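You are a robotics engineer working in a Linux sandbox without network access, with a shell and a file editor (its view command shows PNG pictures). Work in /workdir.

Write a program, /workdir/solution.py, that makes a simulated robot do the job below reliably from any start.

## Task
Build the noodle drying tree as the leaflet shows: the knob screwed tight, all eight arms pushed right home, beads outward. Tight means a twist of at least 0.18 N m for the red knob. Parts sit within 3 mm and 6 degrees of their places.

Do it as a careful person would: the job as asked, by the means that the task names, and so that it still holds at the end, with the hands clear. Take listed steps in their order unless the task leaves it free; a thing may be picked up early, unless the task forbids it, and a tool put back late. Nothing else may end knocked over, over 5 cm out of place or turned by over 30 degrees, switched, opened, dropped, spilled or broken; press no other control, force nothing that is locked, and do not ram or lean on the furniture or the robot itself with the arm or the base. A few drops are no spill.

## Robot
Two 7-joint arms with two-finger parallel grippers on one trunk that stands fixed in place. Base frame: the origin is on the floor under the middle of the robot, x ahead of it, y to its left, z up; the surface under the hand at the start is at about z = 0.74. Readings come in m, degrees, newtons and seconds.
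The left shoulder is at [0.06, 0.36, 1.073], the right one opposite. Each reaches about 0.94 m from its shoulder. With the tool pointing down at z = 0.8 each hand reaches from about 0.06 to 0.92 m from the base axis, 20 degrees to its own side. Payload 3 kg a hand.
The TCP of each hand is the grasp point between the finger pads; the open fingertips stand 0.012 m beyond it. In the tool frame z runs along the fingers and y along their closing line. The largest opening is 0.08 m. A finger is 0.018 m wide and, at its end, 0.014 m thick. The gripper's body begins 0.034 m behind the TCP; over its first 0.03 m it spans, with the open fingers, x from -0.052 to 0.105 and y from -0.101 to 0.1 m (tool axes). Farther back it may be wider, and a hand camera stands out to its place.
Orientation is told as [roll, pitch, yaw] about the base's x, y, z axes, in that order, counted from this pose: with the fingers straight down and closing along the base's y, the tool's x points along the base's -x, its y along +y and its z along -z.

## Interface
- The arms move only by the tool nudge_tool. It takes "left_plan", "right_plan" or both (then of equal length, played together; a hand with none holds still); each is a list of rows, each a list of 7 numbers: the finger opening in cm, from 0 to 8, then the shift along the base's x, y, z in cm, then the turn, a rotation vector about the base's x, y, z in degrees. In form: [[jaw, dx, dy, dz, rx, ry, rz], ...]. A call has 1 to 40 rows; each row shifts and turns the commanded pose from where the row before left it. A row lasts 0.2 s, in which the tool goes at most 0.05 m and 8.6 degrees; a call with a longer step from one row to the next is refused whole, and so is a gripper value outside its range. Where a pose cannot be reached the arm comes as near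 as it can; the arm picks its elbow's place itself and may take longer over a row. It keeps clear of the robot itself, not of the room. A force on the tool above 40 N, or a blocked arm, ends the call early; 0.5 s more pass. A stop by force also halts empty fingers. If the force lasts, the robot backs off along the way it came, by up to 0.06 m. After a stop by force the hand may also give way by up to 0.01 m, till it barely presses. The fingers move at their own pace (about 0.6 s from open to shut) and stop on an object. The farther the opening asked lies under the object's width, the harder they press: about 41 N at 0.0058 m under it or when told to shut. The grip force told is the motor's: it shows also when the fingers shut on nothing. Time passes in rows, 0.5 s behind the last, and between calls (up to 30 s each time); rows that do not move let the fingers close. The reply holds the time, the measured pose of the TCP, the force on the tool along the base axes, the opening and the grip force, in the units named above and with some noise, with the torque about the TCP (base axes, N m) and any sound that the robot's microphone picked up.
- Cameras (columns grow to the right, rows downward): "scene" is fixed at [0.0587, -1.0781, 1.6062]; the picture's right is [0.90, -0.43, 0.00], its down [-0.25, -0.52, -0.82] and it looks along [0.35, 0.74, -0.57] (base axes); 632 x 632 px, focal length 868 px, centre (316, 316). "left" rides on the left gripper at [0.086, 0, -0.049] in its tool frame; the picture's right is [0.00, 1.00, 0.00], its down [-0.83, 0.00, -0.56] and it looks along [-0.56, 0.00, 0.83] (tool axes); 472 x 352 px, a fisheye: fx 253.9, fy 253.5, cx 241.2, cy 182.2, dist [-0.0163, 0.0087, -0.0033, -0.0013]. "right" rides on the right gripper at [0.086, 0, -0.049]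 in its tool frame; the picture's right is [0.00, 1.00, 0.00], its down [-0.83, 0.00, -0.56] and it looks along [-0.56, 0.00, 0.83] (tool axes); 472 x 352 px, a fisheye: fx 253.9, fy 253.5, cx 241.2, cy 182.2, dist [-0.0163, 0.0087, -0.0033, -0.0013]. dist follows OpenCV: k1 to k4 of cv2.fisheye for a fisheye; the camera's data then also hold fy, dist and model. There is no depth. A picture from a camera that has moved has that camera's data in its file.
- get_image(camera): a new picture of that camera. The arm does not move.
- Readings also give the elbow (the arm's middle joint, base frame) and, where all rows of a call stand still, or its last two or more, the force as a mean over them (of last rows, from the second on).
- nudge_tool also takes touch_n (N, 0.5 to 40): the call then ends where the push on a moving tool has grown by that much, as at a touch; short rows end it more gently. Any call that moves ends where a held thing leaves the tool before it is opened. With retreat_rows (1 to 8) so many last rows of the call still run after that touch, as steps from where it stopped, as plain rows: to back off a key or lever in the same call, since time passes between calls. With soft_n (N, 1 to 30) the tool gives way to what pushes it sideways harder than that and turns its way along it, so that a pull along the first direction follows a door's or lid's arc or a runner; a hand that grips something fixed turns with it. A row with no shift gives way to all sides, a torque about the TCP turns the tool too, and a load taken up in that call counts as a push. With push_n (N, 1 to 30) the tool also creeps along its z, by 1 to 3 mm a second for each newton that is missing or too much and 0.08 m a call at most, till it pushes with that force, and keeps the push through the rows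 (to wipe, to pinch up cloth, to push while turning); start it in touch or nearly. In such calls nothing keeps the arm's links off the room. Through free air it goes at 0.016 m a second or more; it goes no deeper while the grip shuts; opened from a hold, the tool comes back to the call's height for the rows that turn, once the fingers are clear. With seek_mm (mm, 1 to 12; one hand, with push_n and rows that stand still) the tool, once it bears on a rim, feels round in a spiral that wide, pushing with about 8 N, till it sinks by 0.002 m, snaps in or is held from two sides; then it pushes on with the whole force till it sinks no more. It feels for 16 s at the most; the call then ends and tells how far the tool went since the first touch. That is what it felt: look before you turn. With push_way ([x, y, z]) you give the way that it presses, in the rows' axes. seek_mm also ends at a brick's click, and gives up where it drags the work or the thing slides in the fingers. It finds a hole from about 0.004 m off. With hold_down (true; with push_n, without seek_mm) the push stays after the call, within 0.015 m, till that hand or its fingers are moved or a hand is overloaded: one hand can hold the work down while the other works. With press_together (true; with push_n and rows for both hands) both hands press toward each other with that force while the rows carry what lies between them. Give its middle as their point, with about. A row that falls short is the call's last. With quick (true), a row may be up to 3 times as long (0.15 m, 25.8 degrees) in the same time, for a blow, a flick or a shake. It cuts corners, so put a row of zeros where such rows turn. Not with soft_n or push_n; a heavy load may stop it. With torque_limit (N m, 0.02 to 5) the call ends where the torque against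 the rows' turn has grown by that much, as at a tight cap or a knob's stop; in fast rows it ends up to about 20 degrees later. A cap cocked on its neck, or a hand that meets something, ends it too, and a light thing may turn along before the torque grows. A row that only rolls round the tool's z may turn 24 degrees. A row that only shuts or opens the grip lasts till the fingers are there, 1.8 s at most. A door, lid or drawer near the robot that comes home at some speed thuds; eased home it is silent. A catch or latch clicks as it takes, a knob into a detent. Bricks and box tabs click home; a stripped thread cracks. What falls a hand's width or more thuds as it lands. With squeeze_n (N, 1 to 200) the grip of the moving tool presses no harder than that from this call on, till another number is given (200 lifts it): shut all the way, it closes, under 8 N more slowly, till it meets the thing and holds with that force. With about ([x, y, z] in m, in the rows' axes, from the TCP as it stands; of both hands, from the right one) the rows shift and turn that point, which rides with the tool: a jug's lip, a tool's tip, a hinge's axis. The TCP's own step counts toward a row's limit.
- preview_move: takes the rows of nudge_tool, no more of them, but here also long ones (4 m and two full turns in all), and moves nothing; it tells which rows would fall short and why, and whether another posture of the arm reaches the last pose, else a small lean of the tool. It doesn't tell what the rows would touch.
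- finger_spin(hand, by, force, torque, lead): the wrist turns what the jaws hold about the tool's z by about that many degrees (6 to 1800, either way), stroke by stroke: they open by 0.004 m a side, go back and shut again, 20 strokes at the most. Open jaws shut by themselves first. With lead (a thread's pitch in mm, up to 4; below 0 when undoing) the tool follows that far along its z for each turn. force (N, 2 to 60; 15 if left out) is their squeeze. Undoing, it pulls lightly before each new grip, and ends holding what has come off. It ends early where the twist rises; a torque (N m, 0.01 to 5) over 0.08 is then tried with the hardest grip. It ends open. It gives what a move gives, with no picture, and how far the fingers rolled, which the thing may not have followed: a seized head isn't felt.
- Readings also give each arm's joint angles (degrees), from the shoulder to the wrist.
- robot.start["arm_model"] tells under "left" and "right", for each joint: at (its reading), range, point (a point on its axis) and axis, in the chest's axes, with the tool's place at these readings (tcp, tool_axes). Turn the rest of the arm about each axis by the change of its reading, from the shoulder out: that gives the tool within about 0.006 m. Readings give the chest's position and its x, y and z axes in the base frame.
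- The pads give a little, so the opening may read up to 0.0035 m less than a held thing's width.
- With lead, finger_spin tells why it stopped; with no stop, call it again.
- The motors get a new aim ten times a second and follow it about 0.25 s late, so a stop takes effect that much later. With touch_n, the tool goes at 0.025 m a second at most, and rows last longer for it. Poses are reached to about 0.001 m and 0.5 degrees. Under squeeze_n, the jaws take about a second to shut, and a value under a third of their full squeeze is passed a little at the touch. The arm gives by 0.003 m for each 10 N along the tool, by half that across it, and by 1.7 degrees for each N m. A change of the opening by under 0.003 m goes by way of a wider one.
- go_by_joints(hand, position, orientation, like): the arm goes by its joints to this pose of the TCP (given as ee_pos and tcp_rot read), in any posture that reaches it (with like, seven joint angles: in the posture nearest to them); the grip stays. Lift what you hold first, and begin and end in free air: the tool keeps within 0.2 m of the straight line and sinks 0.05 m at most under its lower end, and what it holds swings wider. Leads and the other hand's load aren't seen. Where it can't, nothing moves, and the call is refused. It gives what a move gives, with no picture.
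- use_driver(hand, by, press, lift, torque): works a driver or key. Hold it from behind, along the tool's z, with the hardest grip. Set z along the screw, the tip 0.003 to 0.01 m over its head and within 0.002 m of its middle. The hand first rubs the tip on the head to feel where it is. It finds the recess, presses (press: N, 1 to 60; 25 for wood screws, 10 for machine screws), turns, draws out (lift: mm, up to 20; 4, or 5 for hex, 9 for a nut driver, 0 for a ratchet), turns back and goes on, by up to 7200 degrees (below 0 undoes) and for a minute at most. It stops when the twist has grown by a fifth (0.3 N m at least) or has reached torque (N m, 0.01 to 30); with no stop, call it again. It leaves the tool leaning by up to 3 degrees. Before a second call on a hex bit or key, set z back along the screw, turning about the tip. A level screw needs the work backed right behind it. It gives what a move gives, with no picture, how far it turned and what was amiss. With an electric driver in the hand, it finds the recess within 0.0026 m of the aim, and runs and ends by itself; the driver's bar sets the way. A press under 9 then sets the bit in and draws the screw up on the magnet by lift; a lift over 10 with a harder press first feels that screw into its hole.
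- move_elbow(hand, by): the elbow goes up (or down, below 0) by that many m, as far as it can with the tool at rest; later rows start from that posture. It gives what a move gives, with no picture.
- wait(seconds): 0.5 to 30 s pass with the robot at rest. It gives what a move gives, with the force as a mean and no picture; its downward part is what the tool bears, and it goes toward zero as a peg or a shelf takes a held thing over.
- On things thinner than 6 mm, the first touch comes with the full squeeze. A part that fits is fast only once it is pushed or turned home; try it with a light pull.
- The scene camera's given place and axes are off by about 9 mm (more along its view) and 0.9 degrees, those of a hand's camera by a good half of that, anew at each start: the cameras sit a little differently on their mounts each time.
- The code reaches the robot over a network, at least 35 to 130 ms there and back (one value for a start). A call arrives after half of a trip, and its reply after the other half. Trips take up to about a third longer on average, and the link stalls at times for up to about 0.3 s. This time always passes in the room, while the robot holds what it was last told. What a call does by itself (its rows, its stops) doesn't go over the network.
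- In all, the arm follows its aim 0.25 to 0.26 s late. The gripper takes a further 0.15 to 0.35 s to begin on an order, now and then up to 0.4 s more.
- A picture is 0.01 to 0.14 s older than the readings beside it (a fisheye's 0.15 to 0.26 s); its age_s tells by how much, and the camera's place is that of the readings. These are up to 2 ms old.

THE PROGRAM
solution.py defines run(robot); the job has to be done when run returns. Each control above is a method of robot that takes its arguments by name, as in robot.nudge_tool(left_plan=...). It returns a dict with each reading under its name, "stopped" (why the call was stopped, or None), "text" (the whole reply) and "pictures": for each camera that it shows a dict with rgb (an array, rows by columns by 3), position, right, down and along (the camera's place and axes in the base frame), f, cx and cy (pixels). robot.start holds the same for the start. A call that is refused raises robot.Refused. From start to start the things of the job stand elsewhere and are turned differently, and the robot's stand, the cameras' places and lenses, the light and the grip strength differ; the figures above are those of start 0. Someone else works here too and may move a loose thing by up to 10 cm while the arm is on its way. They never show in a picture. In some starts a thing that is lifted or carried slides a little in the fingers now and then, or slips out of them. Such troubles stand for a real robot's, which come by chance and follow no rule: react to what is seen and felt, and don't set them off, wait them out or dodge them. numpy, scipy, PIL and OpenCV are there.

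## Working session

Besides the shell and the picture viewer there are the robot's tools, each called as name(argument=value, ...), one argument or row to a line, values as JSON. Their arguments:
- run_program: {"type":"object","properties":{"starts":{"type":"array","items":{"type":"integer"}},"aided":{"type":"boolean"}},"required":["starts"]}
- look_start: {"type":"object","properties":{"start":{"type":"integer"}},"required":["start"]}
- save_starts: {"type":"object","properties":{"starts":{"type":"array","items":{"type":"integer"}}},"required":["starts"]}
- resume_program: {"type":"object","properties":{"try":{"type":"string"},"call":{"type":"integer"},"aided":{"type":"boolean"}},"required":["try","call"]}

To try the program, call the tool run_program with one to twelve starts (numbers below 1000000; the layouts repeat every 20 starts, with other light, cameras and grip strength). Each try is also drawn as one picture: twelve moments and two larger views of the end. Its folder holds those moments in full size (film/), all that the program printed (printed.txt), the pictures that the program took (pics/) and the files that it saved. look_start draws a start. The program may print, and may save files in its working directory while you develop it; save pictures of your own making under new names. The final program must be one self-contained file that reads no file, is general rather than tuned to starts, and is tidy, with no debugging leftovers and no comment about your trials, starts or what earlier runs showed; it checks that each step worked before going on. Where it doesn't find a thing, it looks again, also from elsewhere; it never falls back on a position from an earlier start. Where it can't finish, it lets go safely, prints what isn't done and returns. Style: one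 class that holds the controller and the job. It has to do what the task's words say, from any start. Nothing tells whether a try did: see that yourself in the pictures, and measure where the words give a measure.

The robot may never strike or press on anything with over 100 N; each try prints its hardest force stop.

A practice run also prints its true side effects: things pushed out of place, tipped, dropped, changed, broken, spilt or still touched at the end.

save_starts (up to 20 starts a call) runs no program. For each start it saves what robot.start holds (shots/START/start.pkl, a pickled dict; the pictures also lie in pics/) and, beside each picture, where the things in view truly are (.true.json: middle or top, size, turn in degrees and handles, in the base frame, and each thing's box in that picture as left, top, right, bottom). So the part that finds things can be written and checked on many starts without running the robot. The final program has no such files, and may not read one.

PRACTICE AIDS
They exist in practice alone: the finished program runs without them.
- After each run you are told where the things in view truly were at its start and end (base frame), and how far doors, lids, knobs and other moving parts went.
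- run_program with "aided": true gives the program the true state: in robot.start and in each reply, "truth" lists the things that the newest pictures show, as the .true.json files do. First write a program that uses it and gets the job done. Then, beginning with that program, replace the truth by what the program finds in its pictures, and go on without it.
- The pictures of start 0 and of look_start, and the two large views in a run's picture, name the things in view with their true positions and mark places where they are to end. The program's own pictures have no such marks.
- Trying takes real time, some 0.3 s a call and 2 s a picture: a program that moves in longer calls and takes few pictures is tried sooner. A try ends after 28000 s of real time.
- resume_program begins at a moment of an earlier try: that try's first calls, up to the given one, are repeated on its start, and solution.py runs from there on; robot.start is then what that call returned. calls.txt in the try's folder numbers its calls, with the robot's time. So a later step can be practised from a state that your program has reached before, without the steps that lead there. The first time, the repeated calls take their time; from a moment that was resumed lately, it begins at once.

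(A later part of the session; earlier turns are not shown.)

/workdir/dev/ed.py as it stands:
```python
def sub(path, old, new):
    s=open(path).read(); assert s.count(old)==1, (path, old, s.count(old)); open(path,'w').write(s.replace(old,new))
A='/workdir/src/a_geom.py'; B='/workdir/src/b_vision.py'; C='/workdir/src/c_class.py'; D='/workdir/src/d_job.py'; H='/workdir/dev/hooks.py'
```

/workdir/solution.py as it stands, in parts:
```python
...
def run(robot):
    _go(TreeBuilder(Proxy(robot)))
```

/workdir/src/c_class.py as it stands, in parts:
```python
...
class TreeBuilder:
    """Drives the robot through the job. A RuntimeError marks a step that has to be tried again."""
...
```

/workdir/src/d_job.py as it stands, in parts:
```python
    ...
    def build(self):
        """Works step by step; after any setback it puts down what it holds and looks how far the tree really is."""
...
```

```bash
cd /workdir; sed -n 291,530p src/c_class.py
```

```text
        if wanted > present + 0.02:
            self.note(self.robot.move_elbow(hand=hand, by=float(wanted - present)))

    def unwind(self, hand):
        """Takes the hand high up, and from there by its joints into its parking posture."""
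        parking, high = self.parking[hand], self.aim[hand].copy()
        if high[2, 3] < parking.pose[2, 3] - 0.02:
            high[:3, 3] += (parking.pose - high)[:3, 3] * [0.3, 0.3, 1]
            route = self.find_route(hand, high)
            if not route or self.play(hand, route):
                roomy = self.arms[hand].points[0] + [0.5, 0, 0] - self.aim[hand][:3, 3]
                self.shift(hand, 0.04 * (UP + unit(roomy * [1, 1, 0])), 0.005, touch_n=3)
                raise RuntimeError(f"the {hand} arm does not get up")
        self.note(self.robot.go_by_joints(hand=hand, position=parking.pose[:3, 3].tolist(),
                                          orientation=[0.0, 0.0, 0.0], like=parking.joints.tolist()))
        self.aim[hand] = parking.pose

    def park(self, hand):
        """Takes the hand up and aside, and unwinds the arm there."""
        if norm((self.aim[hand] - self.parking[hand].pose)[:3, 3]) > 0.02:
            self.travel(hand, self.parking[hand].pose, making_room=False)
            if abs(self.joints(hand) - self.parking[hand].joints).max() > 25:
                self.unwind(hand)

    # ------------------------------------------------------------ seeing

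    def picture(self, hand):
        """A white-balanced picture from the hand's camera, taken once the hand stands still."""
        for _ in range(4):
            before = self.tool(hand)
            self.note(self.robot.wait(seconds=0.5))
            if norm(self.tool(hand)[:3, 3] - before[:3, 3]) < 0.0004:
                break
        self.check_load(hand)
        shot = self.robot.get_image(camera=hand)["pictures"][hand]
        lens = SimpleNamespace(focal=np.array([shot["f"], shot["fy"]]), centre=np.array([shot["cx"], shot["cy"]]),
                               dist=np.array(shot["dist"]))
        rgb = np.asarray(shot["rgb"], np.float32)
        table = (rgb[..., 2] > 1.2 * rgb[..., 0]) & (rgb[..., 2] > 1.08 * rgb[..., 1]) & (rgb.sum(2) > 100)
        if table.mean() > 0.08:
            self.balance[hand] = (TABLE_COLOUR / np.median(rgb[table], 0)).astype(np.float32)
        rgb = rgb * self.balance[hand]
        clear = clear_pixels(lens, rgb.shape[:2], self.mount[hand], self.state[hand + "_grip_width"])
        return SimpleNamespace(hand=hand, tool=self.tool(hand), lens=lens, rgb=rgb, tints=tints(rgb), clear=clear,
                               well_clear=cv2.erode(clear, np.ones((19, 19))))

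    def camera(self, view):
        return view.tool @ self.mount[view.hand]

    def free_hands(self):
        return [hand for hand in HANDS if not self.load[hand]]

    def look(self, target, distance, pitch=25, roll=0, aside=0, earlier=(), hands=None, variety=0):
        """Takes a picture of the target with the hand and heading that are easiest and differ from earlier views."""
        sight = distance * (turn(8, aside, 0) @ move(UP))[:3, 3]
        stances = [(0, pitch, roll, 1), (1.5, pitch - 15, roll / 2, 1), (3, 0, 0, 1), (4, -15, 0, 1),
                   (9, 0, 0, 1.4), (12, 0, 0, 1.9)]
        options = []
        for hand in hands or self.free_hands():
            tools = np.array([move(target) @ yawed(yaw) @ turn(lean_x, lean_y, 0) @ DOWN
                              @ move(-apply(self.mount[hand], farther * sight))
                              for _, lean_y, lean_x, farther in stances for yaw in range(0, 360, 15)])
            cost = self.worst_effort(hand, tools, [0 * UP, -0.015 * UP], 0.08, self.obstacles())
            cost += np.repeat([stance[0] for stance in stances], 24)
            cost += norm(rotvec(tools @ inv(self.aim[hand])), axis=1) / 150
            cost += 2 * norm(tools[:, :3, 3] - self.aim[hand][:3, 3], axis=1)
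            for view in earlier:
                cost += 5 * np.exp(-norm((tools @ self.mount[hand] - self.camera(view))[:, :3, 3], axis=1) / 0.05)
                cost += variety * np.exp(-norm(rotvec(tools @ inv(view.tool)), axis=1) / 60)
            options.append((cost.min(), hand, tools[cost.argmin()]))
        _, hand, tool = min(options, key=lambda option: option[0])
        if not self.load[hand]:
            self.opening[hand] = 0.08
        self.travel(hand, tool)
        return self.picture(hand)

    def survey(self, round_no=0):
        """Pictures of the whole table from high up; later rounds look from other places."""
        views = []
        for hand in self.free_hands():
            side = np.sign(self.arms[hand].points[0, 1])
            self.opening[hand] = 0.08
            stations = [[(0.42, 0.33, 20, 0), (0.64, 0.22, 10, 0)],
                        [(0.4, 0.12, 25, -20), (0.6, 0.45, 12, 0), (0.6, -0.05, 8, -25)]][round_no % 2]
            for x, y, pitch, yaw in stations:
                self.travel(hand, move(x, side * y, self.table + 0.37) @ yawed(side * yaw) @ turn(0, pitch, 0) @ DOWN)
                views.append(self.picture(hand))
        return views

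    def candidates(self, kind, views):
        xs, ys = np.arange(0.1, 1.2, 0.003), np.arange(-0.8, 0.8, 0.003)
        maps = seen_from_above(views, [self.camera(view) for view in views], xs, ys, self.table + 0.02)
        if kind != "foot":
            maps["white"] *= np.hypot(*np.meshgrid(xs - self.foot[0, 3], ys - self.foot[1, 3])) > 0.1
        maps["on table"] = ndimage.binary_dilation(table_area(maps["table"]), iterations=5)
        return match_pattern(kind, maps, xs, ys, self.table)

    def map_scenery(self, views):
        self.scenery = standing_things(views, [self.camera(view) for view in views], self.table)
        self.prune_scenery()

    def prune_scenery(self):
        """Leaves as scenery only the standing things that are not parts of the tree."""
        parts = np.concatenate([self.tree_balls(()), *(bulk(kind, pose) for kind, poses in self.loose.items()
                                                       for pose in poses)])
        gaps = (norm(self.scenery[:, None, :2] - parts[:, :2], axis=2) - parts[:, 3]).min(1, initial=1)
        self.scenery = self.scenery[gaps > 0.03]

    def refine(self, kind, pose, views, spread, reaches=(10, 5, 2.5, 2), shape=None):
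        """Fits a standing or lying part; spread is (sideways mm, height mm, tilt and heading degrees)."""
        sideways, height, tilt, yaw = spread
        middle = move(apply(pose, BULK[kind][:, :3].mean(0)))

        def placed(values):
            return middle @ nudged(values) @ inv(middle) @ pose

        fit = fit_outline(shape or SHAPES[kind], views, lambda values, view: inv(self.camera(view)) @ placed(values),
                          [sideways, sideways, height, tilt, tilt, yaw], reaches)
        fit.pose = placed(fit.values)
        return fit

    def square_up(self, kind, pose, views):
        """Turns a round part about its axis until its square hole fits the pictures."""
        fits = [self.refine(kind, pose @ yawed(yaw), views, (0.3, 0.1, 0.1, 15), (4, 3, 2)) for yaw in range(0, 90, 15)]
        square = 2 if kind == "foot" else 1
        return max(fits, key=lambda fit: fit.support + np.nan_to_num(fit.shares[square])).pose

    def levelled(self, kind, pose):
        """The part's usual resting pose at this place, or None if it does not rest that way."""
        resting, middle = PATTERNS[kind][0], BULK[kind][:, :3].mean(0)
        centre = apply(pose, middle)
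        level = yawed(twist_between(resting, pose)) @ resting
        level[:3, 3] += np.r_[centre[:2], self.table] - apply(level, middle) * [1, 1, 0]
        return level if norm(apply(level, middle) - centre) < 0.004 and level[:3, 2] @ pose[:3, 2] > 0.995 else None

    def confirm(self, kind, pose, views):
        """The exact pose of a part that seems to lie at pose, or None if the close views do not show it there."""
        pose = self.refine(kind, pose, views, (8, 8, 3, 4), (14, 8, 4), SHAPES[kind][:1 + (kind == "arm")]).pose
        level = self.levelled(kind, pose)
        pose, play = (pose, 3) if level is None else (level, 0.1)
        if kind in ("foot", "hub"):
            pose = self.square_up(kind, pose, views)
        fit = self.refine(kind, pose, views, (3, play, play, 10), (4, 2.5, 2))
        if kind == "knob" and fit.support < 0.8:
            middle = move(apply(fit.pose, 0.017 * UP))
            starts = [middle @ yawed(yaw) @ turn(0, tilt, 0) @ move(0, 0, -0.017)
                      for yaw in range(0, 360, 30) for tilt in (90, 130)]
            toppled = max((self.refine(kind, start, views, (4, 3, 1, 15), (10, 6, 4, 2.5, 2)) for start in starts),
                          key=lambda fit: fit.support)
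            fit = toppled if toppled.support > fit.support + 0.05 else fit
        return fit.pose if fit.support > 0.5 and not (kind == "arm" and fit.shares[1] < 0.25) else None

    def pick_out(self, kind, count, views):
        """Takes close looks at the likeliest places in the views until count parts are confirmed."""
        found, looked = [], []
        places = [apply(pose, BULK[kind][:, :3].mean(0)) for _, pose in self.candidates(kind, views)[:count + 4]]
        for target in places:
            if len(found) >= count or any(norm(target - place) < 0.07 for place in looked):
                continue
            if kind == "arm":
                target = np.mean([place for place in places if norm(place - target) < 0.125], 0)
            looked.append(target)
            distance = 0.17 if kind in ("hub", "knob") else 0.22
            close = [self.look(target, distance)]
            close.append(self.look(target, distance, 5, earlier=close, hands=[close[0].hand]))
            for score, pose in self.candidates(kind, close[:1])[:count + 2]:
                if score > 0.3 and norm(apply(pose, BULK[kind][:, :3].mean(0)) - target) < 0.13:
                    pose = self.confirm(kind, pose, close)
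                    if pose is not None and all(norm((pose - other)[:3, 3]) > 0.009 for other in found):
                        found.append(pose)
        return found

    def search(self, kind, count=1):
        """Looks over the table afresh, from ever other places, until count parts of this kind are found."""
        found = []
        for round_no in range(3):
            views = self.survey(round_no)
            found = max(found, self.pick_out(kind, count, views), key=len)
            if len(found) >= count or (found and round_no):
                return found
        raise RuntimeError(f"no {kind} is to be seen on the table")

    def locate(self, kind, count=1):
        if not self.loose[kind]:
            self.loose[kind] = self.search(kind, count)
            self.prune_scenery()
        return self.loose[kind]

    def calibrate(self, foot):
        """Finds how the hands' cameras really sit, and the foot's exact pose, from many views of the foot."""
        views = []
        for hand in HANDS[::-1]:
            own = []
            for distance, pitch, roll, aside in ((0.33, 20, 0, 30), (0.2, 35, 0, 0), (0.21, 20, 28, -12),
                                                 (0.2, -5, 0, 0), (0.21, 20, -28, 12), (0.33, 20, 0, -30)):
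                own.append(self.look(foot[:3, 3] + 0.03 * UP, distance, pitch, roll, aside, own, [hand], variety=3))
            views += own
        for shape, size, reaches in ((SHAPES["foot"][:1], 1, (25, 14, 7, 4)), (SHAPES["foot"], 0.5, (4, 2.5, 2, 2))):
            def mounted(values, hand):
                return self.mount[hand] @ nudged(values[6:] if hand == "left" else values)

            def standing(values):
                return move(values[12:15] / 1000) @ foot @ yawed(values[15])

            fit = fit_outline(shape, views,
                              lambda values, view: inv(view.tool @ mounted(values, view.hand)) @ standing(values),
                              size * np.array([8, 8, 8, 1, 1, 1] * 2 + [15, 15, 10, 5]), reaches)
            self.mount = {hand: mounted(fit.values, hand) for hand in HANDS}
            foot = standing(fit.values)
            if size == 1:
                foot = self.square_up("foot", foot, views[1::3])
        if fit.support < 0.6:
            raise RuntimeError("the views of the foot do not agree")
        self.table = foot[2, 3]
        self.place_foot(foot)
        return views

    def place_foot(self, foot):
        self.foot, self.post = foot, foot @ move(0, 0, SOCKET_FLOOR)

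    def take_stock(self):
        """Finds the foot, calibrates the cameras on it, and finds all other parts."""
        self.foot, views = None, []
        for round_no in range(3):
            views += self.survey(round_no)
            feet = self.candidates("foot", views)
            if feet and feet[0][0] > 0.6:
                break
        if not feet:
            raise RuntimeError("the foot is not to be seen")
        self.foot = feet[0][1]
        for kind in self.loose:
            self.loose[kind] = [pose for _, pose in self.candidates(kind, views)[:8 if kind == "arm" else 1]]
        self.map_scenery(views)
        views += self.calibrate(self.foot)
        for kind in ("knob", "hub", "arm", "post"):
            self.loose[kind] = self.pick_out(kind, 8 if kind == "arm" else 1, views)
        self.map_scenery(views)
        self.calibrated = self.doubtful = True
```

```bash
cd /workdir; sed -n 1,250p src/d_job.py
```

```text
    # ------------------------------------------------------------ checking the tree and the load

    def see_foot(self, views):
        fit = self.refine("foot", self.foot, views, (1, 0.1, 0.05, 1), (8, 4, 2))
        if fit.support > 0.45 and not self.fitted:
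            self.place_foot(fit.pose)
        return fit.support > 0.45

    def see_fitted(self, kind, views):
        """Fits the post, or the hub on it, with the lean that the socket allows; tells whether it is there."""
        fit = fit_outline(FITTED_SHAPES[kind], views,
                          lambda values, view: inv(self.camera(view)) @ self.post @ nudged(values) @ SEATS[kind],
                          (0.2, 0.2, 0.15, 1, 1, 3 if kind == "post" else 0.01), (22, 12, 6, 3, 2))
        post = self.post @ nudged(fit.values)
        if fit.support < 0.4 or post[2, 2] < np.cos(np.radians(4)):
            return False
        if kind == "hub":
            turned, weight = sum((bore_offset(view, inv(self.camera(view)) @ post @ SEATS["hub"], hole)
                                  for view in views for hole in range(8) if hole not in self.filled), np.zeros(2))
            post = post @ yawed(turned / (weight + 0.003))
        self.post = post
        return True

    def see_knob(self, views):
        """How far the knob stands above its seat, or None if it is not on the post."""
        seat = self.post @ SEATS["knob"]
        fit = self.refine("knob", seat @ move(0, 0, THREAD_TRAVEL / 2), views, (0.7, 4, 2, 1))
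        return (inv(seat) @ fit.pose)[2, 3] if fit.support > 0.5 else None

    def see_arm(self, hole, views):
        """The pose of the arm in this hole, or None if there is none."""
        fits = []
        for out, droop, play in ((0, 1.8, 0.03), (0.008, 2.7, 1), (0.016, 5, 2)):
            start = self.hub() @ hole_pose(hole) @ move(0, 0, out) @ turn(0, droop, 0)
            fit = fit_outline(FITTED_SHAPES["arm"], views,
                              lambda values, view: inv(self.camera(view)) @ start @ nudged(values),
                              (2 * play, 0.5, 5, 3, play, 0.1), (14, 7, 3, 2))
            fits.append((fit.shares[0] + np.nan_to_num(fit.shares[1]) - 10 * out, fit.shares[0], start @ nudged(fit.values)))
        _, share, pose = max(fits, key=lambda fit: fit[0])
        return pose if share > 0.45 else None

    def tree_views(self):
        target, views = apply(self.hub(), HOLE_HEIGHT * UP), []
        for distance, pitch in [(0.21, -8), (0.21, -8)] + [(0.25, 20), (0.24, 5)] * bool(self.filled):
            views.append(self.look(target, distance, pitch, earlier=views, hands=views and [views[0].hand], variety=3))
        return views

    def follow_foot(self):
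        """Finds a foot that was moved, keeping above whatever stands in it; returns new views of the tree."""
        def move_to(foot):
            change = foot @ yawed(90 * round(twist_between(foot, self.foot) / 90)) @ inv(self.foot)
            self.foot, self.post = change @ self.foot, change @ self.post

        for round_no in range(2):
            for _, place in self.candidates("foot", self.survey(round_no))[:1]:
                move_to(move((place - self.foot)[:3, 3]) @ self.foot)
                views = self.tree_views()
                foot = self.confirm("foot", self.foot, views)
                if foot is not None:
                    move_to(foot)
                    return views
        raise RuntimeError("the foot is not to be seen")

    def review(self):
        """Looks at the tree and notes which parts really are on it, and which arms are not right home."""
        views = self.tree_views()
        if not (self.see_foot(views) or self.see_fitted("hub", views)):
            views = self.follow_foot()
        self.fitted = (["post", "hub"] if self.see_fitted("hub", views) else
                       ["post"] if self.see_fitted("post", views) else [])
        height = self.see_knob(views) if "hub" in self.fitted else None
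        self.fitted += ["knob"] * (height is not None)
        self.tight = self.tight and height is not None and height < 0.003
        arms = {hole: self.see_arm(hole, views) for hole in range(8) if self.tight}
        self.filled = {hole for hole, pose in arms.items() if pose is not None}
        self.proud = {hole: arms[hole] for hole in self.filled
                      if (inv(self.hub() @ hole_pose(hole)) @ arms[hole])[2, 3] > PROUD * (2 if self.tried[hole] > 1 else 1)}
        self.doubtful = False

    def measure_load(self, view):
        """Finds how the part really sits between the fingers, where it may have slid or swung."""
        load = self.load[view.hand]

        def slid(values):
            return PADS @ nudged(values) @ inv(PADS)

        def fit_from(start, reaches):
            fit = fit_outline(HELD_SHAPES[load.kind], [view],
                              lambda values, _: inv(self.mount[view.hand]) @ slid(values) @ start,
                              PLAY[load.kind], reaches)
            fit.pose = slid(fit.values) @ start
            return fit

        best = fit_from(load.pose, (8, 4, 2.5, 2))
        if best.support < 0.5:
            starts = itertools.product((-9, 0, 9), (-4, 0, 4), (-24, -12, 0, 12, 24))
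            fits = [fit_from(slid([x, 0, z, 0, swing, 0]) @ load.pose, (16, 8, 4, 2)) for x, z, swing in starts]
            other = max(fits, key=lambda fit: fit.support)
            best = other if other.support > best.support + 0.08 else best
        if best.support < 0.4:
            raise RuntimeError(f"the {load.kind} does not sit in the fingers as it should")
        load.pose = best.pose

    # ------------------------------------------------------------ picking up and putting on

    def grasp(self, hand, kind, pose, grip, approach):
        """Comes the last bit along the approach, stays just clear of what the part lies on, and shuts the fingers."""
        tool = pose @ grip
        floor = max(self.table + 0.001, (tool @ PADS)[2, 3] - FINGER_ROOM[kind])
        tool[2, 3] += max(0, floor - lowest(tool[None], finger_boxes(OPENING[kind]))[0])
        self.settle(hand, move(0.028 * approach) @ tool)
        touched = self.shift(hand, -0.028 * approach, 0.004, touch_n=3)
        if touched or self.state[hand + "_contact_force"] @ approach > 1.8:
            self.shift(hand, 0.0012 * approach)
        if (self.tool(hand) - pose @ grip)[:3, 3] @ approach < SHALLOW:
            self.set_opening(hand, 0)
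            if abs(self.state[hand + "_grip_width"] - HELD_WIDTH[kind]) < 0.003:
                offset = (inv(self.tool(hand)) @ pose @ grip)[:3, 3] * [1, 0, 1]
                self.load[hand] = SimpleNamespace(kind=kind, pose=move(offset) @ inv(grip), home=pose)
                return
        self.release(hand, kind, approach)
        raise RuntimeError(f"the fingers did not close on the {kind}")

    def release(self, hand, kind, away):
        self.load[hand] = None
        self.set_opening(hand, OPENING[kind])
        self.shift(hand, 0.05 * away, 0.01)

    def fetch(self, hand, kind, number, grip, roll=0):
        """Picks up a loose part, after a last look that it still lies where it was seen."""
        pose = self.loose[kind][number] @ yawed(roll)
        self.opening[hand] = OPENING[kind]
        self.travel(hand, move(0.06 * UP) @ pose @ grip)
        fit = self.refine(kind, pose, [self.picture(hand)], (2, 0.2, 0.1, 2), (8, 4, 2.5, 2))
        others, self.loose[kind] = self.loose[kind][:number] + self.loose[kind][number + 1:], []
        if fit.support < 0.45:
            raise RuntimeError(f"the {kind} no longer lies where it was")
        if self.blocked(hand, fit.pose @ grip, OPENING[kind]):
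            raise RuntimeError(f"there is no room to pick up the {kind} this way")
        self.grasp(hand, kind, fit.pose, grip, UP)
        self.loose[kind] = others
        self.shift(hand, 0.04 * UP, 0.008)

    def put_back(self, hand):
        """Lays the load down where it came from; one that already sits in the tree is only let go."""
        load = self.load[hand]
        if load.home is None:
            return self.release(hand, load.kind, -self.aim[hand][:3, 2])
        self.travel(hand, move(0.05 * UP) @ load.home @ inv(load.pose))
        self.shift(hand, -0.058 * UP, 0.003, touch_n=3)
        self.loose[load.kind] = []
        return self.release(hand, load.kind, UP)

    def faces_seat(self, hand):
        """Whether the hand's camera has the seat in view while the load goes on."""
        load = self.load[hand]
        return load.pose[0, 2] < 0 if load.kind == "arm" else load.pose[2, 2] < -0.8

    def sight_tree(self, view):
        """Finds the tree's lean in a picture that also shows the load."""
        load, known = self.load[view.hand], self.post
        view = masked(view, self.camera(view), bulk(load.kind, view.tool @ load.pose))
        if not self.see_fitted(self.fitted[:2][-1], [view]):
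            raise RuntimeError("the tree is not where it was")
        if load.kind != "arm":
            self.post = known

    def line_up(self, hand, seat, heights):
        """Brings the load before its seat on the tree, aiming it by looks from these heights above that place."""
        load = self.load[hand]
        if load.kind == "arm" and not self.faces_seat(hand):
            self.sight_tree(self.look(apply(self.hub(), HOLE_HEIGHT * UP), 0.22, 5, aside=28, hands=[hand]))
        before = seat @ move(0, 0, ENTRY[load.kind] + STANDOFF)

        def place(height):
            return move(height * UP) @ self.post @ before @ inv(load.pose)

        self.travel(hand, place(heights[0]))
        for lower in (*heights[1:], 0):
            view = self.picture(hand)
            self.measure_load(view)
            if self.faces_seat(hand):
                self.sight_tree(view)
            if self.blocked(hand, self.post @ seat @ inv(load.pose), HELD_WIDTH[load.kind]):
                raise RuntimeError(f"there is no room to put the {load.kind} on this way")
            if self.line(hand, place(lower), 0.005, touch_n=5):
                self.shift(hand, heights[0] * UP)
                raise RuntimeError(f"the {load.kind} touched something before its seat")

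    def shortfall(self, hand, seat):
        return (inv(self.post @ seat) @ self.tool(hand) @ self.load[hand].pose)[2, 3]

    def push_in(self, hand, seat, beyond, force, seated):
        """Pushes the load along its axis till it bears; where it is not seated then, it tries a little aside."""
        load, target = self.load[hand], self.post @ seat
        gap, axis = ENTRY[load.kind] + STANDOFF / 2, target[:3, 2]
        for x, y, pitch, twist in AIMS[load.kind]:
            self.settle(hand, target @ nudged([x, y, 1000 * gap, 0, pitch, twist]) @ inv(load.pose))
            bears = self.shift(hand, -(self.shortfall(hand, seat) + beyond) * axis, 0.0013, touch_n=force)
            if bears and seated():
                return
            self.shift(hand, (gap - self.shortfall(hand, seat)) * axis, 0.003)
            if not bears:
                break
        self.shift(hand, STANDOFF * axis)
        raise RuntimeError(f"the {load.kind} does not go onto its seat")

    def ease_in(self, hand, seat, force):
        """Keeps a steady push on the load and gives way sideways, till it goes no deeper; returns the shortfall."""
        way, short = -(self.post @ seat)[:3, 2], self.shortfall(hand, seat)
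        for _ in range(5):
            self.play(hand, [self.aim[hand]] * 12, push_n=force, push_way=way.tolist(), soft_n=1)
            before, short = short, self.shortfall(hand, seat)
            if before - short < 0.0007 or short < -0.006:
                break
        return short

    def feel_socket(self, hand):
        """Tells by a light push to the side whether walls are round the post's lower end."""
        self.shift(hand, 0.002 * UP)
        start = self.tool(hand)
        walled = self.shift(hand, 0.006 * start[:3, 1], 0.0004, touch_n=2)
        self.line(hand, start)
        if not walled:
            self.shift(hand, (ENTRY["post"] + STANDOFF) * UP)
            raise RuntimeError("the foot's socket is not where it was")
        return True

    def weigh(self, hand):
        return -self.note(self.robot.wait(seconds=1.5))[hand + "_mean force"][2]

    def feel_thread(self, hand, own_weight):
        """Tells by a light pull whether the knob has caught the thread, for then the post comes along."""
        self.shift(hand, 0.0045 * UP, 0.002)
        caught = self.weigh(hand) > own_weight + 0.8
        self.shift(hand, -0.006 * UP, 0.001, touch_n=4)
        return caught

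    def choose_grip(self, kind, pose):
        """The hand, grip and seat with which the part is easiest both to pick up and to put on."""
        dislikes, grips = (np.array(column) for column in zip(*GRIPS[kind]))
        balls, options = self.obstacles(without=[kind]), []
        for hand in HANDS:
            pick = self.worst_effort(hand, pose @ grips, [0 * UP, 0.06 * UP], OPENING[kind], balls)
            pick += dislikes + 40 * abs((pose @ grips)[:, 2, 1])
            for quarter in range(4):
                seat = SEATS[kind] @ yawed(90 * quarter)
                tools = self.post @ seat @ grips
                rise = ENTRY[kind] + STANDOFF + 0.03
```

```bash
cd /workdir; sed -n 251,480p src/d_job.py; cat dev/hooks.py dev/r2.py dev/r6.py
```

```text
                cost = pick + self.worst_effort(hand, tools, [0 * UP, rise * UP], OPENING[kind], balls)
                cost += norm(rotvec(tools @ inv(pose @ grips)), axis=1) / 120 + 2 * self.tried[kind, hand, quarter]
                options.append((cost.min(), hand, quarter, grips[cost.argmin()], seat))
        cost, hand, quarter, grip, seat = min(options, key=lambda option: option[0])
        self.tried[kind, hand, quarter] += 1
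        return hand, grip, seat

    def carry_on(self, kind):
        """Fetches the post, the hub or the knob and lowers it onto its seat; returns the hand that holds it."""
        hand, grip, seat = self.choose_grip(kind, self.locate(kind)[0])
        self.fetch(hand, kind, 0, grip)
        self.line_up(hand, seat, (0.03, 0))
        short = functools.partial(self.shortfall, hand, seat)
        if kind == "post":
            self.push_in(hand, seat, 0.015, 7, lambda: short() < 0.015 and self.feel_socket(hand))
        elif kind == "hub":
            self.push_in(hand, seat, 0.008, 7, lambda: short() < 0.005)
        else:
            own_weight = self.weigh(hand)
            self.push_in(hand, seat, 0.002, 3, lambda: short() < 0.012 and self.feel_thread(hand, own_weight))
        self.fitted.append(kind)
        return hand

    # ------------------------------------------------------------ the steps of the leaflet

    def fit_upright(self, kind):
        hand = self.carry_on(kind)
        self.release(hand, kind, -self.aim[hand][:3, 2])
        self.review()
        if kind not in self.fitted:
            raise RuntimeError(f"the {kind} did not stay in place")

    def reach_for_knob(self):
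        """Puts open fingers round the knob on the post, straight from above; returns the hand."""
        tools = np.array([self.post @ SEATS["knob"] @ top_grip(0.019 + THREAD_TRAVEL / 2, yaw, 0)
                          for yaw in range(0, 360, 15)])
        costs = {hand: self.worst_effort(hand, tools, [0 * UP, 0.06 * UP], OPENING["knob"], self.obstacles())
                 for hand in HANDS}
        hand = min(HANDS, key=lambda hand: costs[hand].mean())
        tool = tools[costs[hand].argmin()]
        self.opening[hand] = OPENING["knob"]
        self.travel(hand, move(0.05 * UP) @ tool)
        self.settle(hand, move(0.05 * UP) @ tool)
        if self.shift(hand, -0.05 * UP, 0.005, touch_n=5):
            self.shift(hand, 0.05 * UP)
            raise RuntimeError("the fingers do not get round the knob")
        return hand

    def fit_knob(self):
        hand = None
        if "knob" not in self.fitted:
            hand = self.carry_on("knob")
            self.load[hand] = None
            if self.aim[hand][2, 2] > -0.998:
                self.release(hand, "knob", UP)
                hand = None
        hand = hand or self.reach_for_knob()
        self.tight = self.screw_down(hand)
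        self.release(hand, "knob", UP)
        self.review()
        if not self.tight:
            raise RuntimeError("the knob is not tight on its seat")

    def screw_down(self, hand):
        """Spins the knob down, then turns it slowly with a firm grip; tells whether the twist rose to TIGHT."""
        centre = self.aim[hand][:2, 3]
        for _ in range(5):
            reply = self.note(self.robot.finger_spin(hand=hand, by=720, force=20, torque=0.8 * TIGHT, lead=1.0))
            tool = self.aim[hand] = self.tool(hand)
            self.opening[hand] = self.state[hand + "_grip_width"]
            if self.opening[hand] < HELD_WIDTH["knob"] - 0.005:
                break
            self.line(hand, move(*centre, tool[2, 3]) @ yawed(twist_between(DOWN, tool)) @ DOWN)
            if reply["stopped"]:
                self.set_opening(hand, 0)
                start = self.aim[hand]
                stopped = self.play(hand, [start @ yawed(0.6 * row) for row in range(1, 41)], torque_limit=TIGHT)
                if "torque" in (stopped or ""):
                    return True
        return False

    def arm_costs(self, hand, poses, rolls, way):
        """Costs by pose, grip and roll of holding an arm there: alone, and added by an arm in each hole."""
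        grips = np.array([[yawed(roll) @ grip for roll in rolls] for _, grip in GRIPS["arm"]])
        seated, drawn = ((np.array(poses) @ move(0, 0, out))[:, None, None] @ grips for out in (0, way))
        tools = np.array([seated, move(0.07 * UP) @ drawn] + [drawn, seated @ move(-0.05 * UP)] * (way > 0))
        shape, tools = tools.shape[:4], tools.reshape(-1, 4, 4)
        alone, links = self.effort(hand, tools, OPENING["arm"], self.obstacles(holes=(), without=["arm"]))
        beside = [self.crowding(tools, links, OPENING["arm"], bulk("arm", self.hub() @ hole_pose(k))) for k in range(8)]
        return alone.reshape(shape).max(0) + abs(rolls) / 40, np.reshape(beside, (8, *shape)).max(1)

    def arm_dislikes(self, holes):
        """Dislike by hand, hole and grip; it grows with each try."""
        return np.array([[[dislike + 2 * self.tried[hand, hole, number]
                           for number, (dislike, _) in enumerate(GRIPS["arm"])] for hole in holes] for hand in HANDS])

    def plan_arm(self, rods):
        """Plans all arms that are left, the first four side by side, and returns how to fit the next one."""
        empty = [hole for hole in range(8) if hole not in self.filled]
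        seats = [self.hub() @ hole_pose(hole) for hole in empty]
        picks = [self.arm_costs(hand, rods, ARM_ROLLS[:3], 0) for hand in HANDS]
        puts = [self.arm_costs(hand, seats, ARM_ROLLS, ENTRY["arm"] + STANDOFF) for hand in HANDS]
        dislikes = self.arm_dislikes(empty)

        def given(tables, filled):
            return np.array([alone + beside[list(filled)].sum(0) for alone, beside in tables])

        @functools.cache
        def totals(filled):
            """Costs by hole, rod, hand and grip."""
            pick, put = given(picks, filled).min(-1), given(puts, filled).min(-1) + dislikes
            return put.transpose(1, 0, 2)[:, None] + pick.transpose(1, 0, 2)

        halves = [{(first + k) % 8 for k in range(4)} for first in range(8)]
        halves = [half for half in halves if half >= self.filled or half <= self.filled] or [self.filled]
        plans = []
        for half in halves:
            early, late = (itertools.permutations(hole for hole in empty if (hole in half) == inside)
                           for inside in (True, False))
            for order in {(first + last)[:len(rods)] for first, last in itertools.product(early, late)}:
                costs = np.array([totals(frozenset(self.filled.union(order[:step])))[empty.index(hole)].min((1, 2))
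                                  for step, hole in enumerate(order)])
                steps, chosen = linear_sum_assignment(costs)
                plans.append((costs[steps, chosen].sum(), order[0], chosen[0]))
        _, hole, rod = min(plans)
        costs = totals(frozenset(self.filled))[empty.index(hole), rod]
        side, number = np.unravel_index(costs.argmin(), costs.shape)
        self.tried[HANDS[side], hole, number] += 1
        pick_roll = ARM_ROLLS[given(picks, self.filled)[side, rod, number].argmin()]
        put_roll = ARM_ROLLS[given(puts, self.filled)[side, empty.index(hole), number].argmin()]
        return SimpleNamespace(hand=HANDS[side], hole=hole, rod=rod, roll=pick_roll - put_roll, cost=costs.min(),
                               grip=yawed(put_roll) @ GRIPS["arm"][number][1])

    def press_home(self, hand, hole, in_view):
        """Presses an arm that is in its hole right home and lets go. The tree leans away under the push, so the
        depth is checked by sight, and the hand lets the tree come nearly back before it opens."""
        self.filled.add(hole)
        self.load[hand].home = None
        at_rest, seat = self.post, SEATS["hub"] @ hole_pose(hole)
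        for force in (4, 4.5) if in_view else (4,):
            if in_view:
                if not self.see_fitted("hub", [self.picture(hand)]) or self.shortfall(hand, seat) < PROUD:
                    break
                aimed = nudged([0, 0, 1000 * self.shortfall(hand, seat), 0, -0.5, 0])
                self.line(hand, self.post @ seat @ aimed @ inv(self.load[hand].pose))
            self.ease_in(hand, seat, force)
        self.post = at_rest
        self.shift(hand, max(0, -0.002 - self.shortfall(hand, seat)) * (self.post @ seat)[:3, 2], 0.0008, soft_n=1)
        self.release(hand, "arm", -self.aim[hand][:3, 2])
        self.doubtful = len(self.filled) == 8 or not in_view
        if not self.doubtful:
            views = [self.picture(hand)]
            self.doubtful = not self.see_fitted("hub", views) or self.see_arm(hole, views) is None

    def fit_arm(self):
        plan = self.plan_arm(self.locate("arm", 8 - len(self.filled)))
        seat = SEATS["hub"] @ hole_pose(plan.hole)
        self.fetch(plan.hand, "arm", plan.rod, plan.grip, plan.roll)
        self.line_up(plan.hand, seat, (0.075, 0.04))
        self.push_in(plan.hand, seat, 0.02, 3, lambda: self.ease_in(plan.hand, seat, 3.5) < 0.004)
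        self.press_home(plan.hand, plan.hole, self.faces_seat(plan.hand))

    def press_again(self):
        """Takes hold of an arm that stands proud in its hole and presses it home."""
        hole, pose = self.proud.popitem()
        tables = [self.arm_costs(hand, [pose], ARM_ROLLS, STANDOFF) for hand in HANDS]
        costs = np.array([alone[0] + beside[list(self.filled - {hole}), 0].sum(0) for alone, beside in tables])
        costs += self.arm_dislikes([hole])[:, 0, :, None]
        side, number, roll = np.unravel_index(costs.argmin(), costs.shape)
        hand, grip = HANDS[side], yawed(ARM_ROLLS[roll]) @ GRIPS["arm"][number][1]
        self.tried[hand, hole, number] += 1
        back = -(pose @ grip)[:3, 2]
        self.opening[hand] = OPENING["arm"]
        self.travel(hand, move(0.05 * back) @ pose @ grip)
        self.grasp(hand, "arm", pose, grip, back)
        self.tried[hole] += 1
        self.press_home(hand, hole, False)

    # ------------------------------------------------------------ the whole job

    def left_to_do(self):
        items = [f"the {kind} is not on" for kind in SEATS if kind not in self.fitted]
        items += ["the knob is not tight"] * (not self.tight)
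        items += [f"{8 - len(self.filled)} of the arms are not in"] * (len(self.filled) < 8)
        items += [f"{len(self.proud)} of the arms are not right home"] * bool(self.proud)
        return items + ["the tree is not checked"] * self.doubtful

    def next_step(self):
        holding = [hand for hand in HANDS if self.load[hand]]
        if holding:
            self.put_back(holding[0])
        elif not self.calibrated:
            self.take_stock()
        elif self.doubtful:
            self.review()
        elif len(self.fitted) < 2:
            self.fit_upright("hub" if self.fitted else "post")
        elif not self.tight:
            self.fit_knob()
        elif self.proud:
            self.press_again()
        else:
            self.fit_arm()

    def attempt(self, step, *arguments):
        try:
            step(*arguments)
        except (RuntimeError, self.robot.Refused) as setback:
            print(f"Setback: {setback}")
            self.doubtful = True

    def set_down(self, hand):
        """The last resort with a load: straight down till it bears, and let go."""
        self.shift(hand, (self.table - self.aim[hand][2, 3]) * UP, 0.004, touch_n=3)
        self.release(hand, self.load[hand].kind, UP)

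    def build(self):
        """Works step by step; after any setback it puts down what it holds and looks how far the tree really is."""
        farthest, fruitless = 0, 0
        while self.left_to_do() and fruitless < PATIENCE:
            self.attempt(self.next_step)
            progress = len(self.fitted) + self.tight + len(self.filled)
            farthest, fruitless = max(farthest, progress), 0 if progress > farthest else fruitless + 1
        undone = self.left_to_do()
        for hand in HANDS:
            for way in (self.put_back, self.set_down):
                if self.load[hand]:
                    self.attempt(way, hand)
            self.attempt(self.park, hand)
        print("Not done: " + "; ".join(undone) if undone else "The drying tree is built.")


# ---- development hooks
import pickle as _pk, time as _tm, traceback as _tb, os as _os
np.set_printoptions(linewidth=200, suppress=True, precision=2)
_LOG = open('trace.txt', 'w'); _N = [0, 0]
def dbg(*a): print(*a, file=_LOG, flush=True)
def _p(M):
    M = np.asarray(M); return f"{np.round(M[:3,3]*1000,1)}z{np.round(M[:3,2],3)}x{heading(M[:3,0]):.1f}"
_B = [None]
def _yaw(): return heading(_B[0].post[:3, 0]) if _B[0] is not None and _B[0].post is not None else 0
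class Proxy:
    def __init__(s, robot): s._r = robot; s.start = robot.start; s.Refused = robot.Refused; s.st = dict(robot.start); s.truth = {}
    def __getattr__(s, name):
        f = getattr(s._r, name)
        def g(**k):
            _N[0] += 1
            o = f(**k)
            if name == 'get_image':
                _N[1] += 1; c = k['camera']; s.truth = o.get('truth') or []
                _pk.dump(dict(cam=c, pic=o['pictures'][c], read={a: b for a, b in s.st.items() if a not in ('pictures', 'truth', 'arm_model')}, truth=o.get('truth')), open(f'v{_N[1]:03d}.pkl', 'wb'))
                near = ''
                if s.truth and s.st[c + '_grip_width'] < 0.04:
                    T = move(s.st[c + '_ee_pos']); T[:3, :3] = Rotation.from_euler('xyz', s.st[c + '_tcp_rot'], degrees=True).as_matrix(); T = T @ DOWN
                    t = min(s.truth, key=lambda t: norm(np.array(t['centre']) - T[:3, 3])); near = f"{t['name']} in tool {apply(inv(T), t['centre'])*1000} tilt {t['tilt']}"
                hub = [t for t in s.truth if t['name'] == 'green hub' and t['centre'][2] > .95]
                if hub: near += f" TRUE hub {np.array(hub[0]['centre'][:2])*1000} {hub[0]['yaw']} " + ' '.join(f"{round((heading(np.subtract(t['centre'],hub[0]['centre'])) - _yaw()) / 45) % 8}:{norm(np.subtract(t['centre'], hub[0]['centre'])[:2])*1000-83:.1f}/{t['tilt']-90}" for t in s.truth if t['name'] == 'drying arm' and .95 < t['centre'][2] < .975)
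                dbg(f'  #{_N[0]} picture {_N[1]} {c}', near)
            elif name == 'preview_move':
                if 'would fall short:' in o['text']: dbg(f'  #{_N[0]} preview', o['text'][:170])
            else:
                s.st.update(o)
                h = k.get('hand') or ('left' if 'left_plan' in k else 'right' if 'right_plan' in k else None)
                extra = {a: b for a, b in o.items() if not a.startswith(('left_', 'right_', 'chest', 'truth', 'pictures', 'text', 'time_s', 'stopped')) and 'allow' not in a}
                if h or extra: h = h or 'right'; dbg(f"  #{_N[0]} t{o['time_s']:.0f} {name[:6]} {h[0]} n{len(k.get(h+'_plan',[]))} p{np.array(s.st[h+'_ee_pos'])*1000} F{s.st[h+'_contact_force']} w{s.st[h+'_grip_width']} q{np.round(s.st[h+'_joint angles']).astype(int)}", {a: b for a, b in k.items() if 'plan' not in a and a not in ('hand','like','position','orientation')} or '', (o['stopped'] or '').split('; the comm')[0].replace('the force on the tool changed by as much as was asked','touch').replace('stopped in ',''), extra or '')
            return o
        return g
def _wrap(name, show):
    f = getattr(TreeBuilder, name, None)
    if f is None: return
    def g(self, *a, **k):
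        t = _tm.process_time()
        try: r = f(self, *a, **k)
        except Exception as e:
            dbg('!!', name, repr(e)); raise
        m = show(self, r, *a, **k)
        if m: dbg(name, m, f'({_tm.process_time()-t:.1f}s)')
        return r
    setattr(TreeBuilder, name, g)
def _fit(r): return f"sup {r.support:.2f} sh{r.shares[:3]} sc {r.scatter:.2f} d{r.values}"
_wrap('route_costs', lambda s, r, h, routes: f"{h[0]} n{len(routes)} worst {r[0][r[1].argmin()]:.1f} cost {r[1].min():.1f}" if len(routes) > 3 and (r[0][r[1].argmin()] > 2 or len(routes) > 20) else None)
_wrap('candidates', lambda s, r, kind, v: f"{kind} {np.array([x[0] for x in r[:11]])}")
_wrap('refine', lambda s, r, kind, pose, views, spread, *a, **k: f"{kind} {_fit(r)} {_p(r.pose)}" if spread != (0.3, 0.1, 0.1, 15) and spread[0] != 8 else None)
_wrap('calibrate', lambda s, r, f: f"foot {_p(s.foot)} " + ' '.join(f"{h} {(inv(CAMERA_MOUNT)@s.mount[h])[:3,3]*1000}{rotvec(inv(CAMERA_MOUNT)@s.mount[h])}" for h in HANDS))
_wrap('map_scenery', lambda s, r, v: f"{len(s.scenery)}")
def _save(b, name):
    _pk.dump({k: v for k, v in b.__dict__.items() if k not in ('robot', 'state')}, open(name + '.pkl', 'wb'))
_fo = fit_outline; _last = [None]
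def fit_outline(*a, **k):
    r = _fo(*a, **k); _last[0] = r; return r
_wrap('see_foot', lambda s, r, v: f"{r}")
_wrap('see_fitted', lambda s, r, kind, v: f"{kind} {r} {_fit(_last[0])} hub {_p(s.hub())}")
_wrap('see_knob', lambda s, r, v: f"{r}")
def _rel(s, hole, pose):
    d = inv(s.hub() @ hole_pose(hole)) @ pose; return f"rel {d[:3,3]*1000} {rotvec(d)[:2]}"
_wrap('see_arm', lambda s, r, hole, v: f"{hole} " + ('None' if r is None else _rel(s, hole, r)))
_ml = TreeBuilder.measure_load
def _measure_load(s, view):
    l = s.load[view.hand]; old = l.pose.copy(); _pk.dump(dict(kind=l.kind, pose=old, post=s.post, fitted=s.fitted, filled=s.filled), open(f'l{_N[1]:03d}.pkl', 'wb'))
    first = [None]; n = [0]
    global fit_outline
    keep = fit_outline
    def spy(*a, **k):
        r = keep(*a, **k); first[0] = first[0] or r; n[0] += 1; return r
    fit_outline = spy
    try: _ml(s, view)
    finally:
        fit_outline = keep; d = inv(PADS) @ l.pose @ inv(old) @ PADS
        dbg('measure_load', l.kind, f"n{n[0]} first sup {first[0].support:.2f} sh{first[0].shares[:2]} sc {first[0].scatter:.2f} change {d[:3,3]*1000}{rotvec(d)}")
TreeBuilder.measure_load = _measure_load
_wrap('choose_grip', lambda s, r, kind, pose: f"{kind} {r[0]} grip {_p(r[1])} seat {heading(r[2][:3,0]):.0f}")
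_wrap('plan_arm', lambda s, r, rods: f"{r.hand} hole {r.hole} rod {r.rod} grip {_p(r.grip)} roll {r.roll} cost {r.cost:.1f}")
_wrap('shortfall', lambda s, r, *a: f"{r*1000:.1f}")
_wrap('review', lambda s, r: f"{s.fitted} {s.tight} {s.filled} proud {list(s.proud)}")
_wrap('unwind', lambda s, r, h: f"{h}")
_wrap('screw_down', lambda s, r, h: f"{r} {s.state[h+'_wrist_torque']}")
_wrap('fit_upright', lambda s, r, kind: _save(s, kind) or f"DONE {kind} call {_N[0]}")
_wrap('fit_knob', lambda s, r: _save(s, 'knob') or f"DONE knob call {_N[0]}")
_wrap('fit_arm', lambda s, r: _save(s, f'arm{len(s.filled)}') or f"DONE arm {len(s.filled)} call {_N[0]}")
_wrap('take_stock', lambda s, r: _save(s, 'stock') or f"DONE stock call {_N[0]}")
def _resume(robot, path):
    b = TreeBuilder.__new__(TreeBuilder); b.__dict__.update(_pk.load(open(path, 'rb'))); b.robot = Proxy(robot); b.state = _pk.load(open(path + '.state', 'rb')); b.robot.st.update(b.state); _B[0] = b; return b
def _save(b, name):
    _pk.dump({k: v for k, v in b.__dict__.items() if k not in ('robot', 'state')}, open(name + '.pkl', 'wb'))
    _pk.dump({k: v for k, v in b.state.items() if k not in ('pictures', 'truth')}, open(name + '.pkl.state', 'wb'))

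_at = TreeBuilder.attempt
_S = []
def _attempt(s, step, *a):
    _B[0] = s
    _save(s, f'step{_N[0]:04d}'); dbg(f'STEP call {_N[0]} t{s.state["time_s"]:.0f}')
    try: step(*a)
    except (RuntimeError, s.robot.Refused) as e:
        dbg('SETBACK', repr(e), [f.name for f in _tb.extract_tb(e.__traceback__) if f.name not in ('g', '_attempt', 'next_step')]); s.doubtful = True
        _S.append(f'#{_N[0]} {str(e)[:70]}')
        if len(_S) > _LIMIT: raise KeyboardInterrupt
TreeBuilder.attempt = _attempt
_LIMIT = 6
def _go(b):
    try: b.build()
    except KeyboardInterrupt: print('GAVE UP', b.left_to_do())
    except Exception as e: dbg(_tb.format_exc()); print('CRASH', repr(e))
    print(*_S, sep=' | '); dbg('END', _tm.process_time())
def run(robot):
    _go(TreeBuilder(Proxy(robot)))
# whole job with drops made on purpose, to practise the recovery
_fetch = TreeBuilder.fetch; _cnt = Counter()
_DROPS = {('post', 1): (0.01, 0, 0), ('hub', 1): (0.02, 0, 0), ('knob', 1): (0, 0, 90), ('arm', 1): (0, 0, 0), ('arm', 3): (0.03, 0.012, 0), ('arm', 5): (0.03, 0.13, 0), ('arm', 8): (0.08, 0.02, 0)}
def _f(s, hand, kind, number, grip, roll=0):
    _fetch(s, hand, kind, number, grip, roll); _cnt[kind] += 1
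    d = _DROPS.get((kind, _cnt[kind]))
    if d:
        rise, aside, tip = d; a = s.aim[hand]
        way = -np.sign(a[1, 3]) * np.array([0, -1., 0])
        if tip: s.line(hand, move(-0.025 * UP) @ a @ turn(0, 50 * (1 if (a @ turn(0, 50, 0))[2, 0] > 0 else -1), 0))
        else: s.line(hand, move(rise * UP + aside * way) @ a @ yawed(12 if aside else 0))
        s.load[hand], s.loose[kind] = None, []
        s.set_opening(hand, OPENING[kind] + .01); s.shift(hand, 0.04 * UP)
        raise RuntimeError(f'test drop {kind}')
TreeBuilder.fetch = _f
_LIMIT = 14
def run(robot):
    _go(TreeBuilder(Proxy(robot)))
```

```bash
cd /workdir; cat dev/ed.py; cat > /tmp/e.py <<'E'
import sys; sys.path.insert(0,'/workdir/dev')
from ed import *
sub(D,"other.support > best.support + 0.08 else best","other.support > max(0.55, best.support + 0.1) else best")
E
python3 /tmp/e.py
cat > dev/final.sh <<'E'
#!/bin/bash
cd /workdir; cat src/a_geom.py src/b_vision.py src/c_class.py src/d_job.py > solution.py
printf '\n\ndef run(robot):\n    TreeBuilder(robot).build()\n' >> solution.py
python3 -c "import solution" && rm -rf __pycache__ && wc -l solution.py
E
chmod +x dev/final.sh; dev/mk.sh r2; cat dev/ctx.sh dev/tr.sh; ls runs; df -h /workdir | tail -1
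```

```text
def sub(path, old, new):
    s=open(path).read(); assert s.count(old)==1, (path, old, s.count(old)); open(path,'w').write(s.replace(old,new))
A='/workdir/src/a_geom.py'; B='/workdir/src/b_vision.py'; C='/workdir/src/c_class.py'; D='/workdir/src/d_job.py'; H='/workdir/dev/hooks.py'
#!/bin/bash
# ctx.sh run pattern before after [nth]
awk -v pat="$2" -v n=${5:-1} '$0~pat{c++; if(c==n){print NR; exit}}' /workdir/runs/$1/trace.txt | { read L; sed -n "$((L-$3>1?L-$3:1)),$((L+$4))p" /workdir/runs/$1/trace.txt; } | grep -v '^!!' | sed -e 's/nudge_ //; s/  */ /g; s/([0-9.]*s)//; s/TRUE hub/TH/; s/ (right hand)//; s/ (left hand)//; s/drying arm in tool/arm/; s/touch_n/tn/' | { if [ -z "$Q" ]; then sed -e 's/ q\[[^]]*\]//'; else cat; fi; } | cut -c1-${W:-190}
#!/bin/bash
# tr.sh run from [n]
sed -n "/$2/,\$p" /workdir/runs/$1/trace.txt | grep -v -E '^\s+(File|b\.|self|\^|~|hand|r =|try|raise|return)' | sed -e 's/nudge_ //; s/  */ /g; s/ q\[[^]]*\]//' | cut -c1-170 | head -${3:-60}
002_start0
003_start0
004_start0
005_start0
006_start0
007_start0
008_start0
009_start0
010_start0
011_start0
012_start0
013_start0
014_start0
014_start1
014_start10
014_start11
014_start2
014_start3
014_start4
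014_start5
014_start6
014_start7
014_start8
014_start9
015_start0
016_start0
017_start0
018_start0
019_start0
020_start0
021_start0
022_start1
022_start2
022_start3
022_start4
022_start5
022_start6
023_start1
024_start5
025_start5
026_start10
026_start3
026_start4
026_start6
026_start7
026_start8
027_start10
027_start11
027_start12
027_start4
027_start6
027_start9
028_start4
029_start13
029_start14
029_start4
/dev/vda        252G  3.3G   78G   4% /
```

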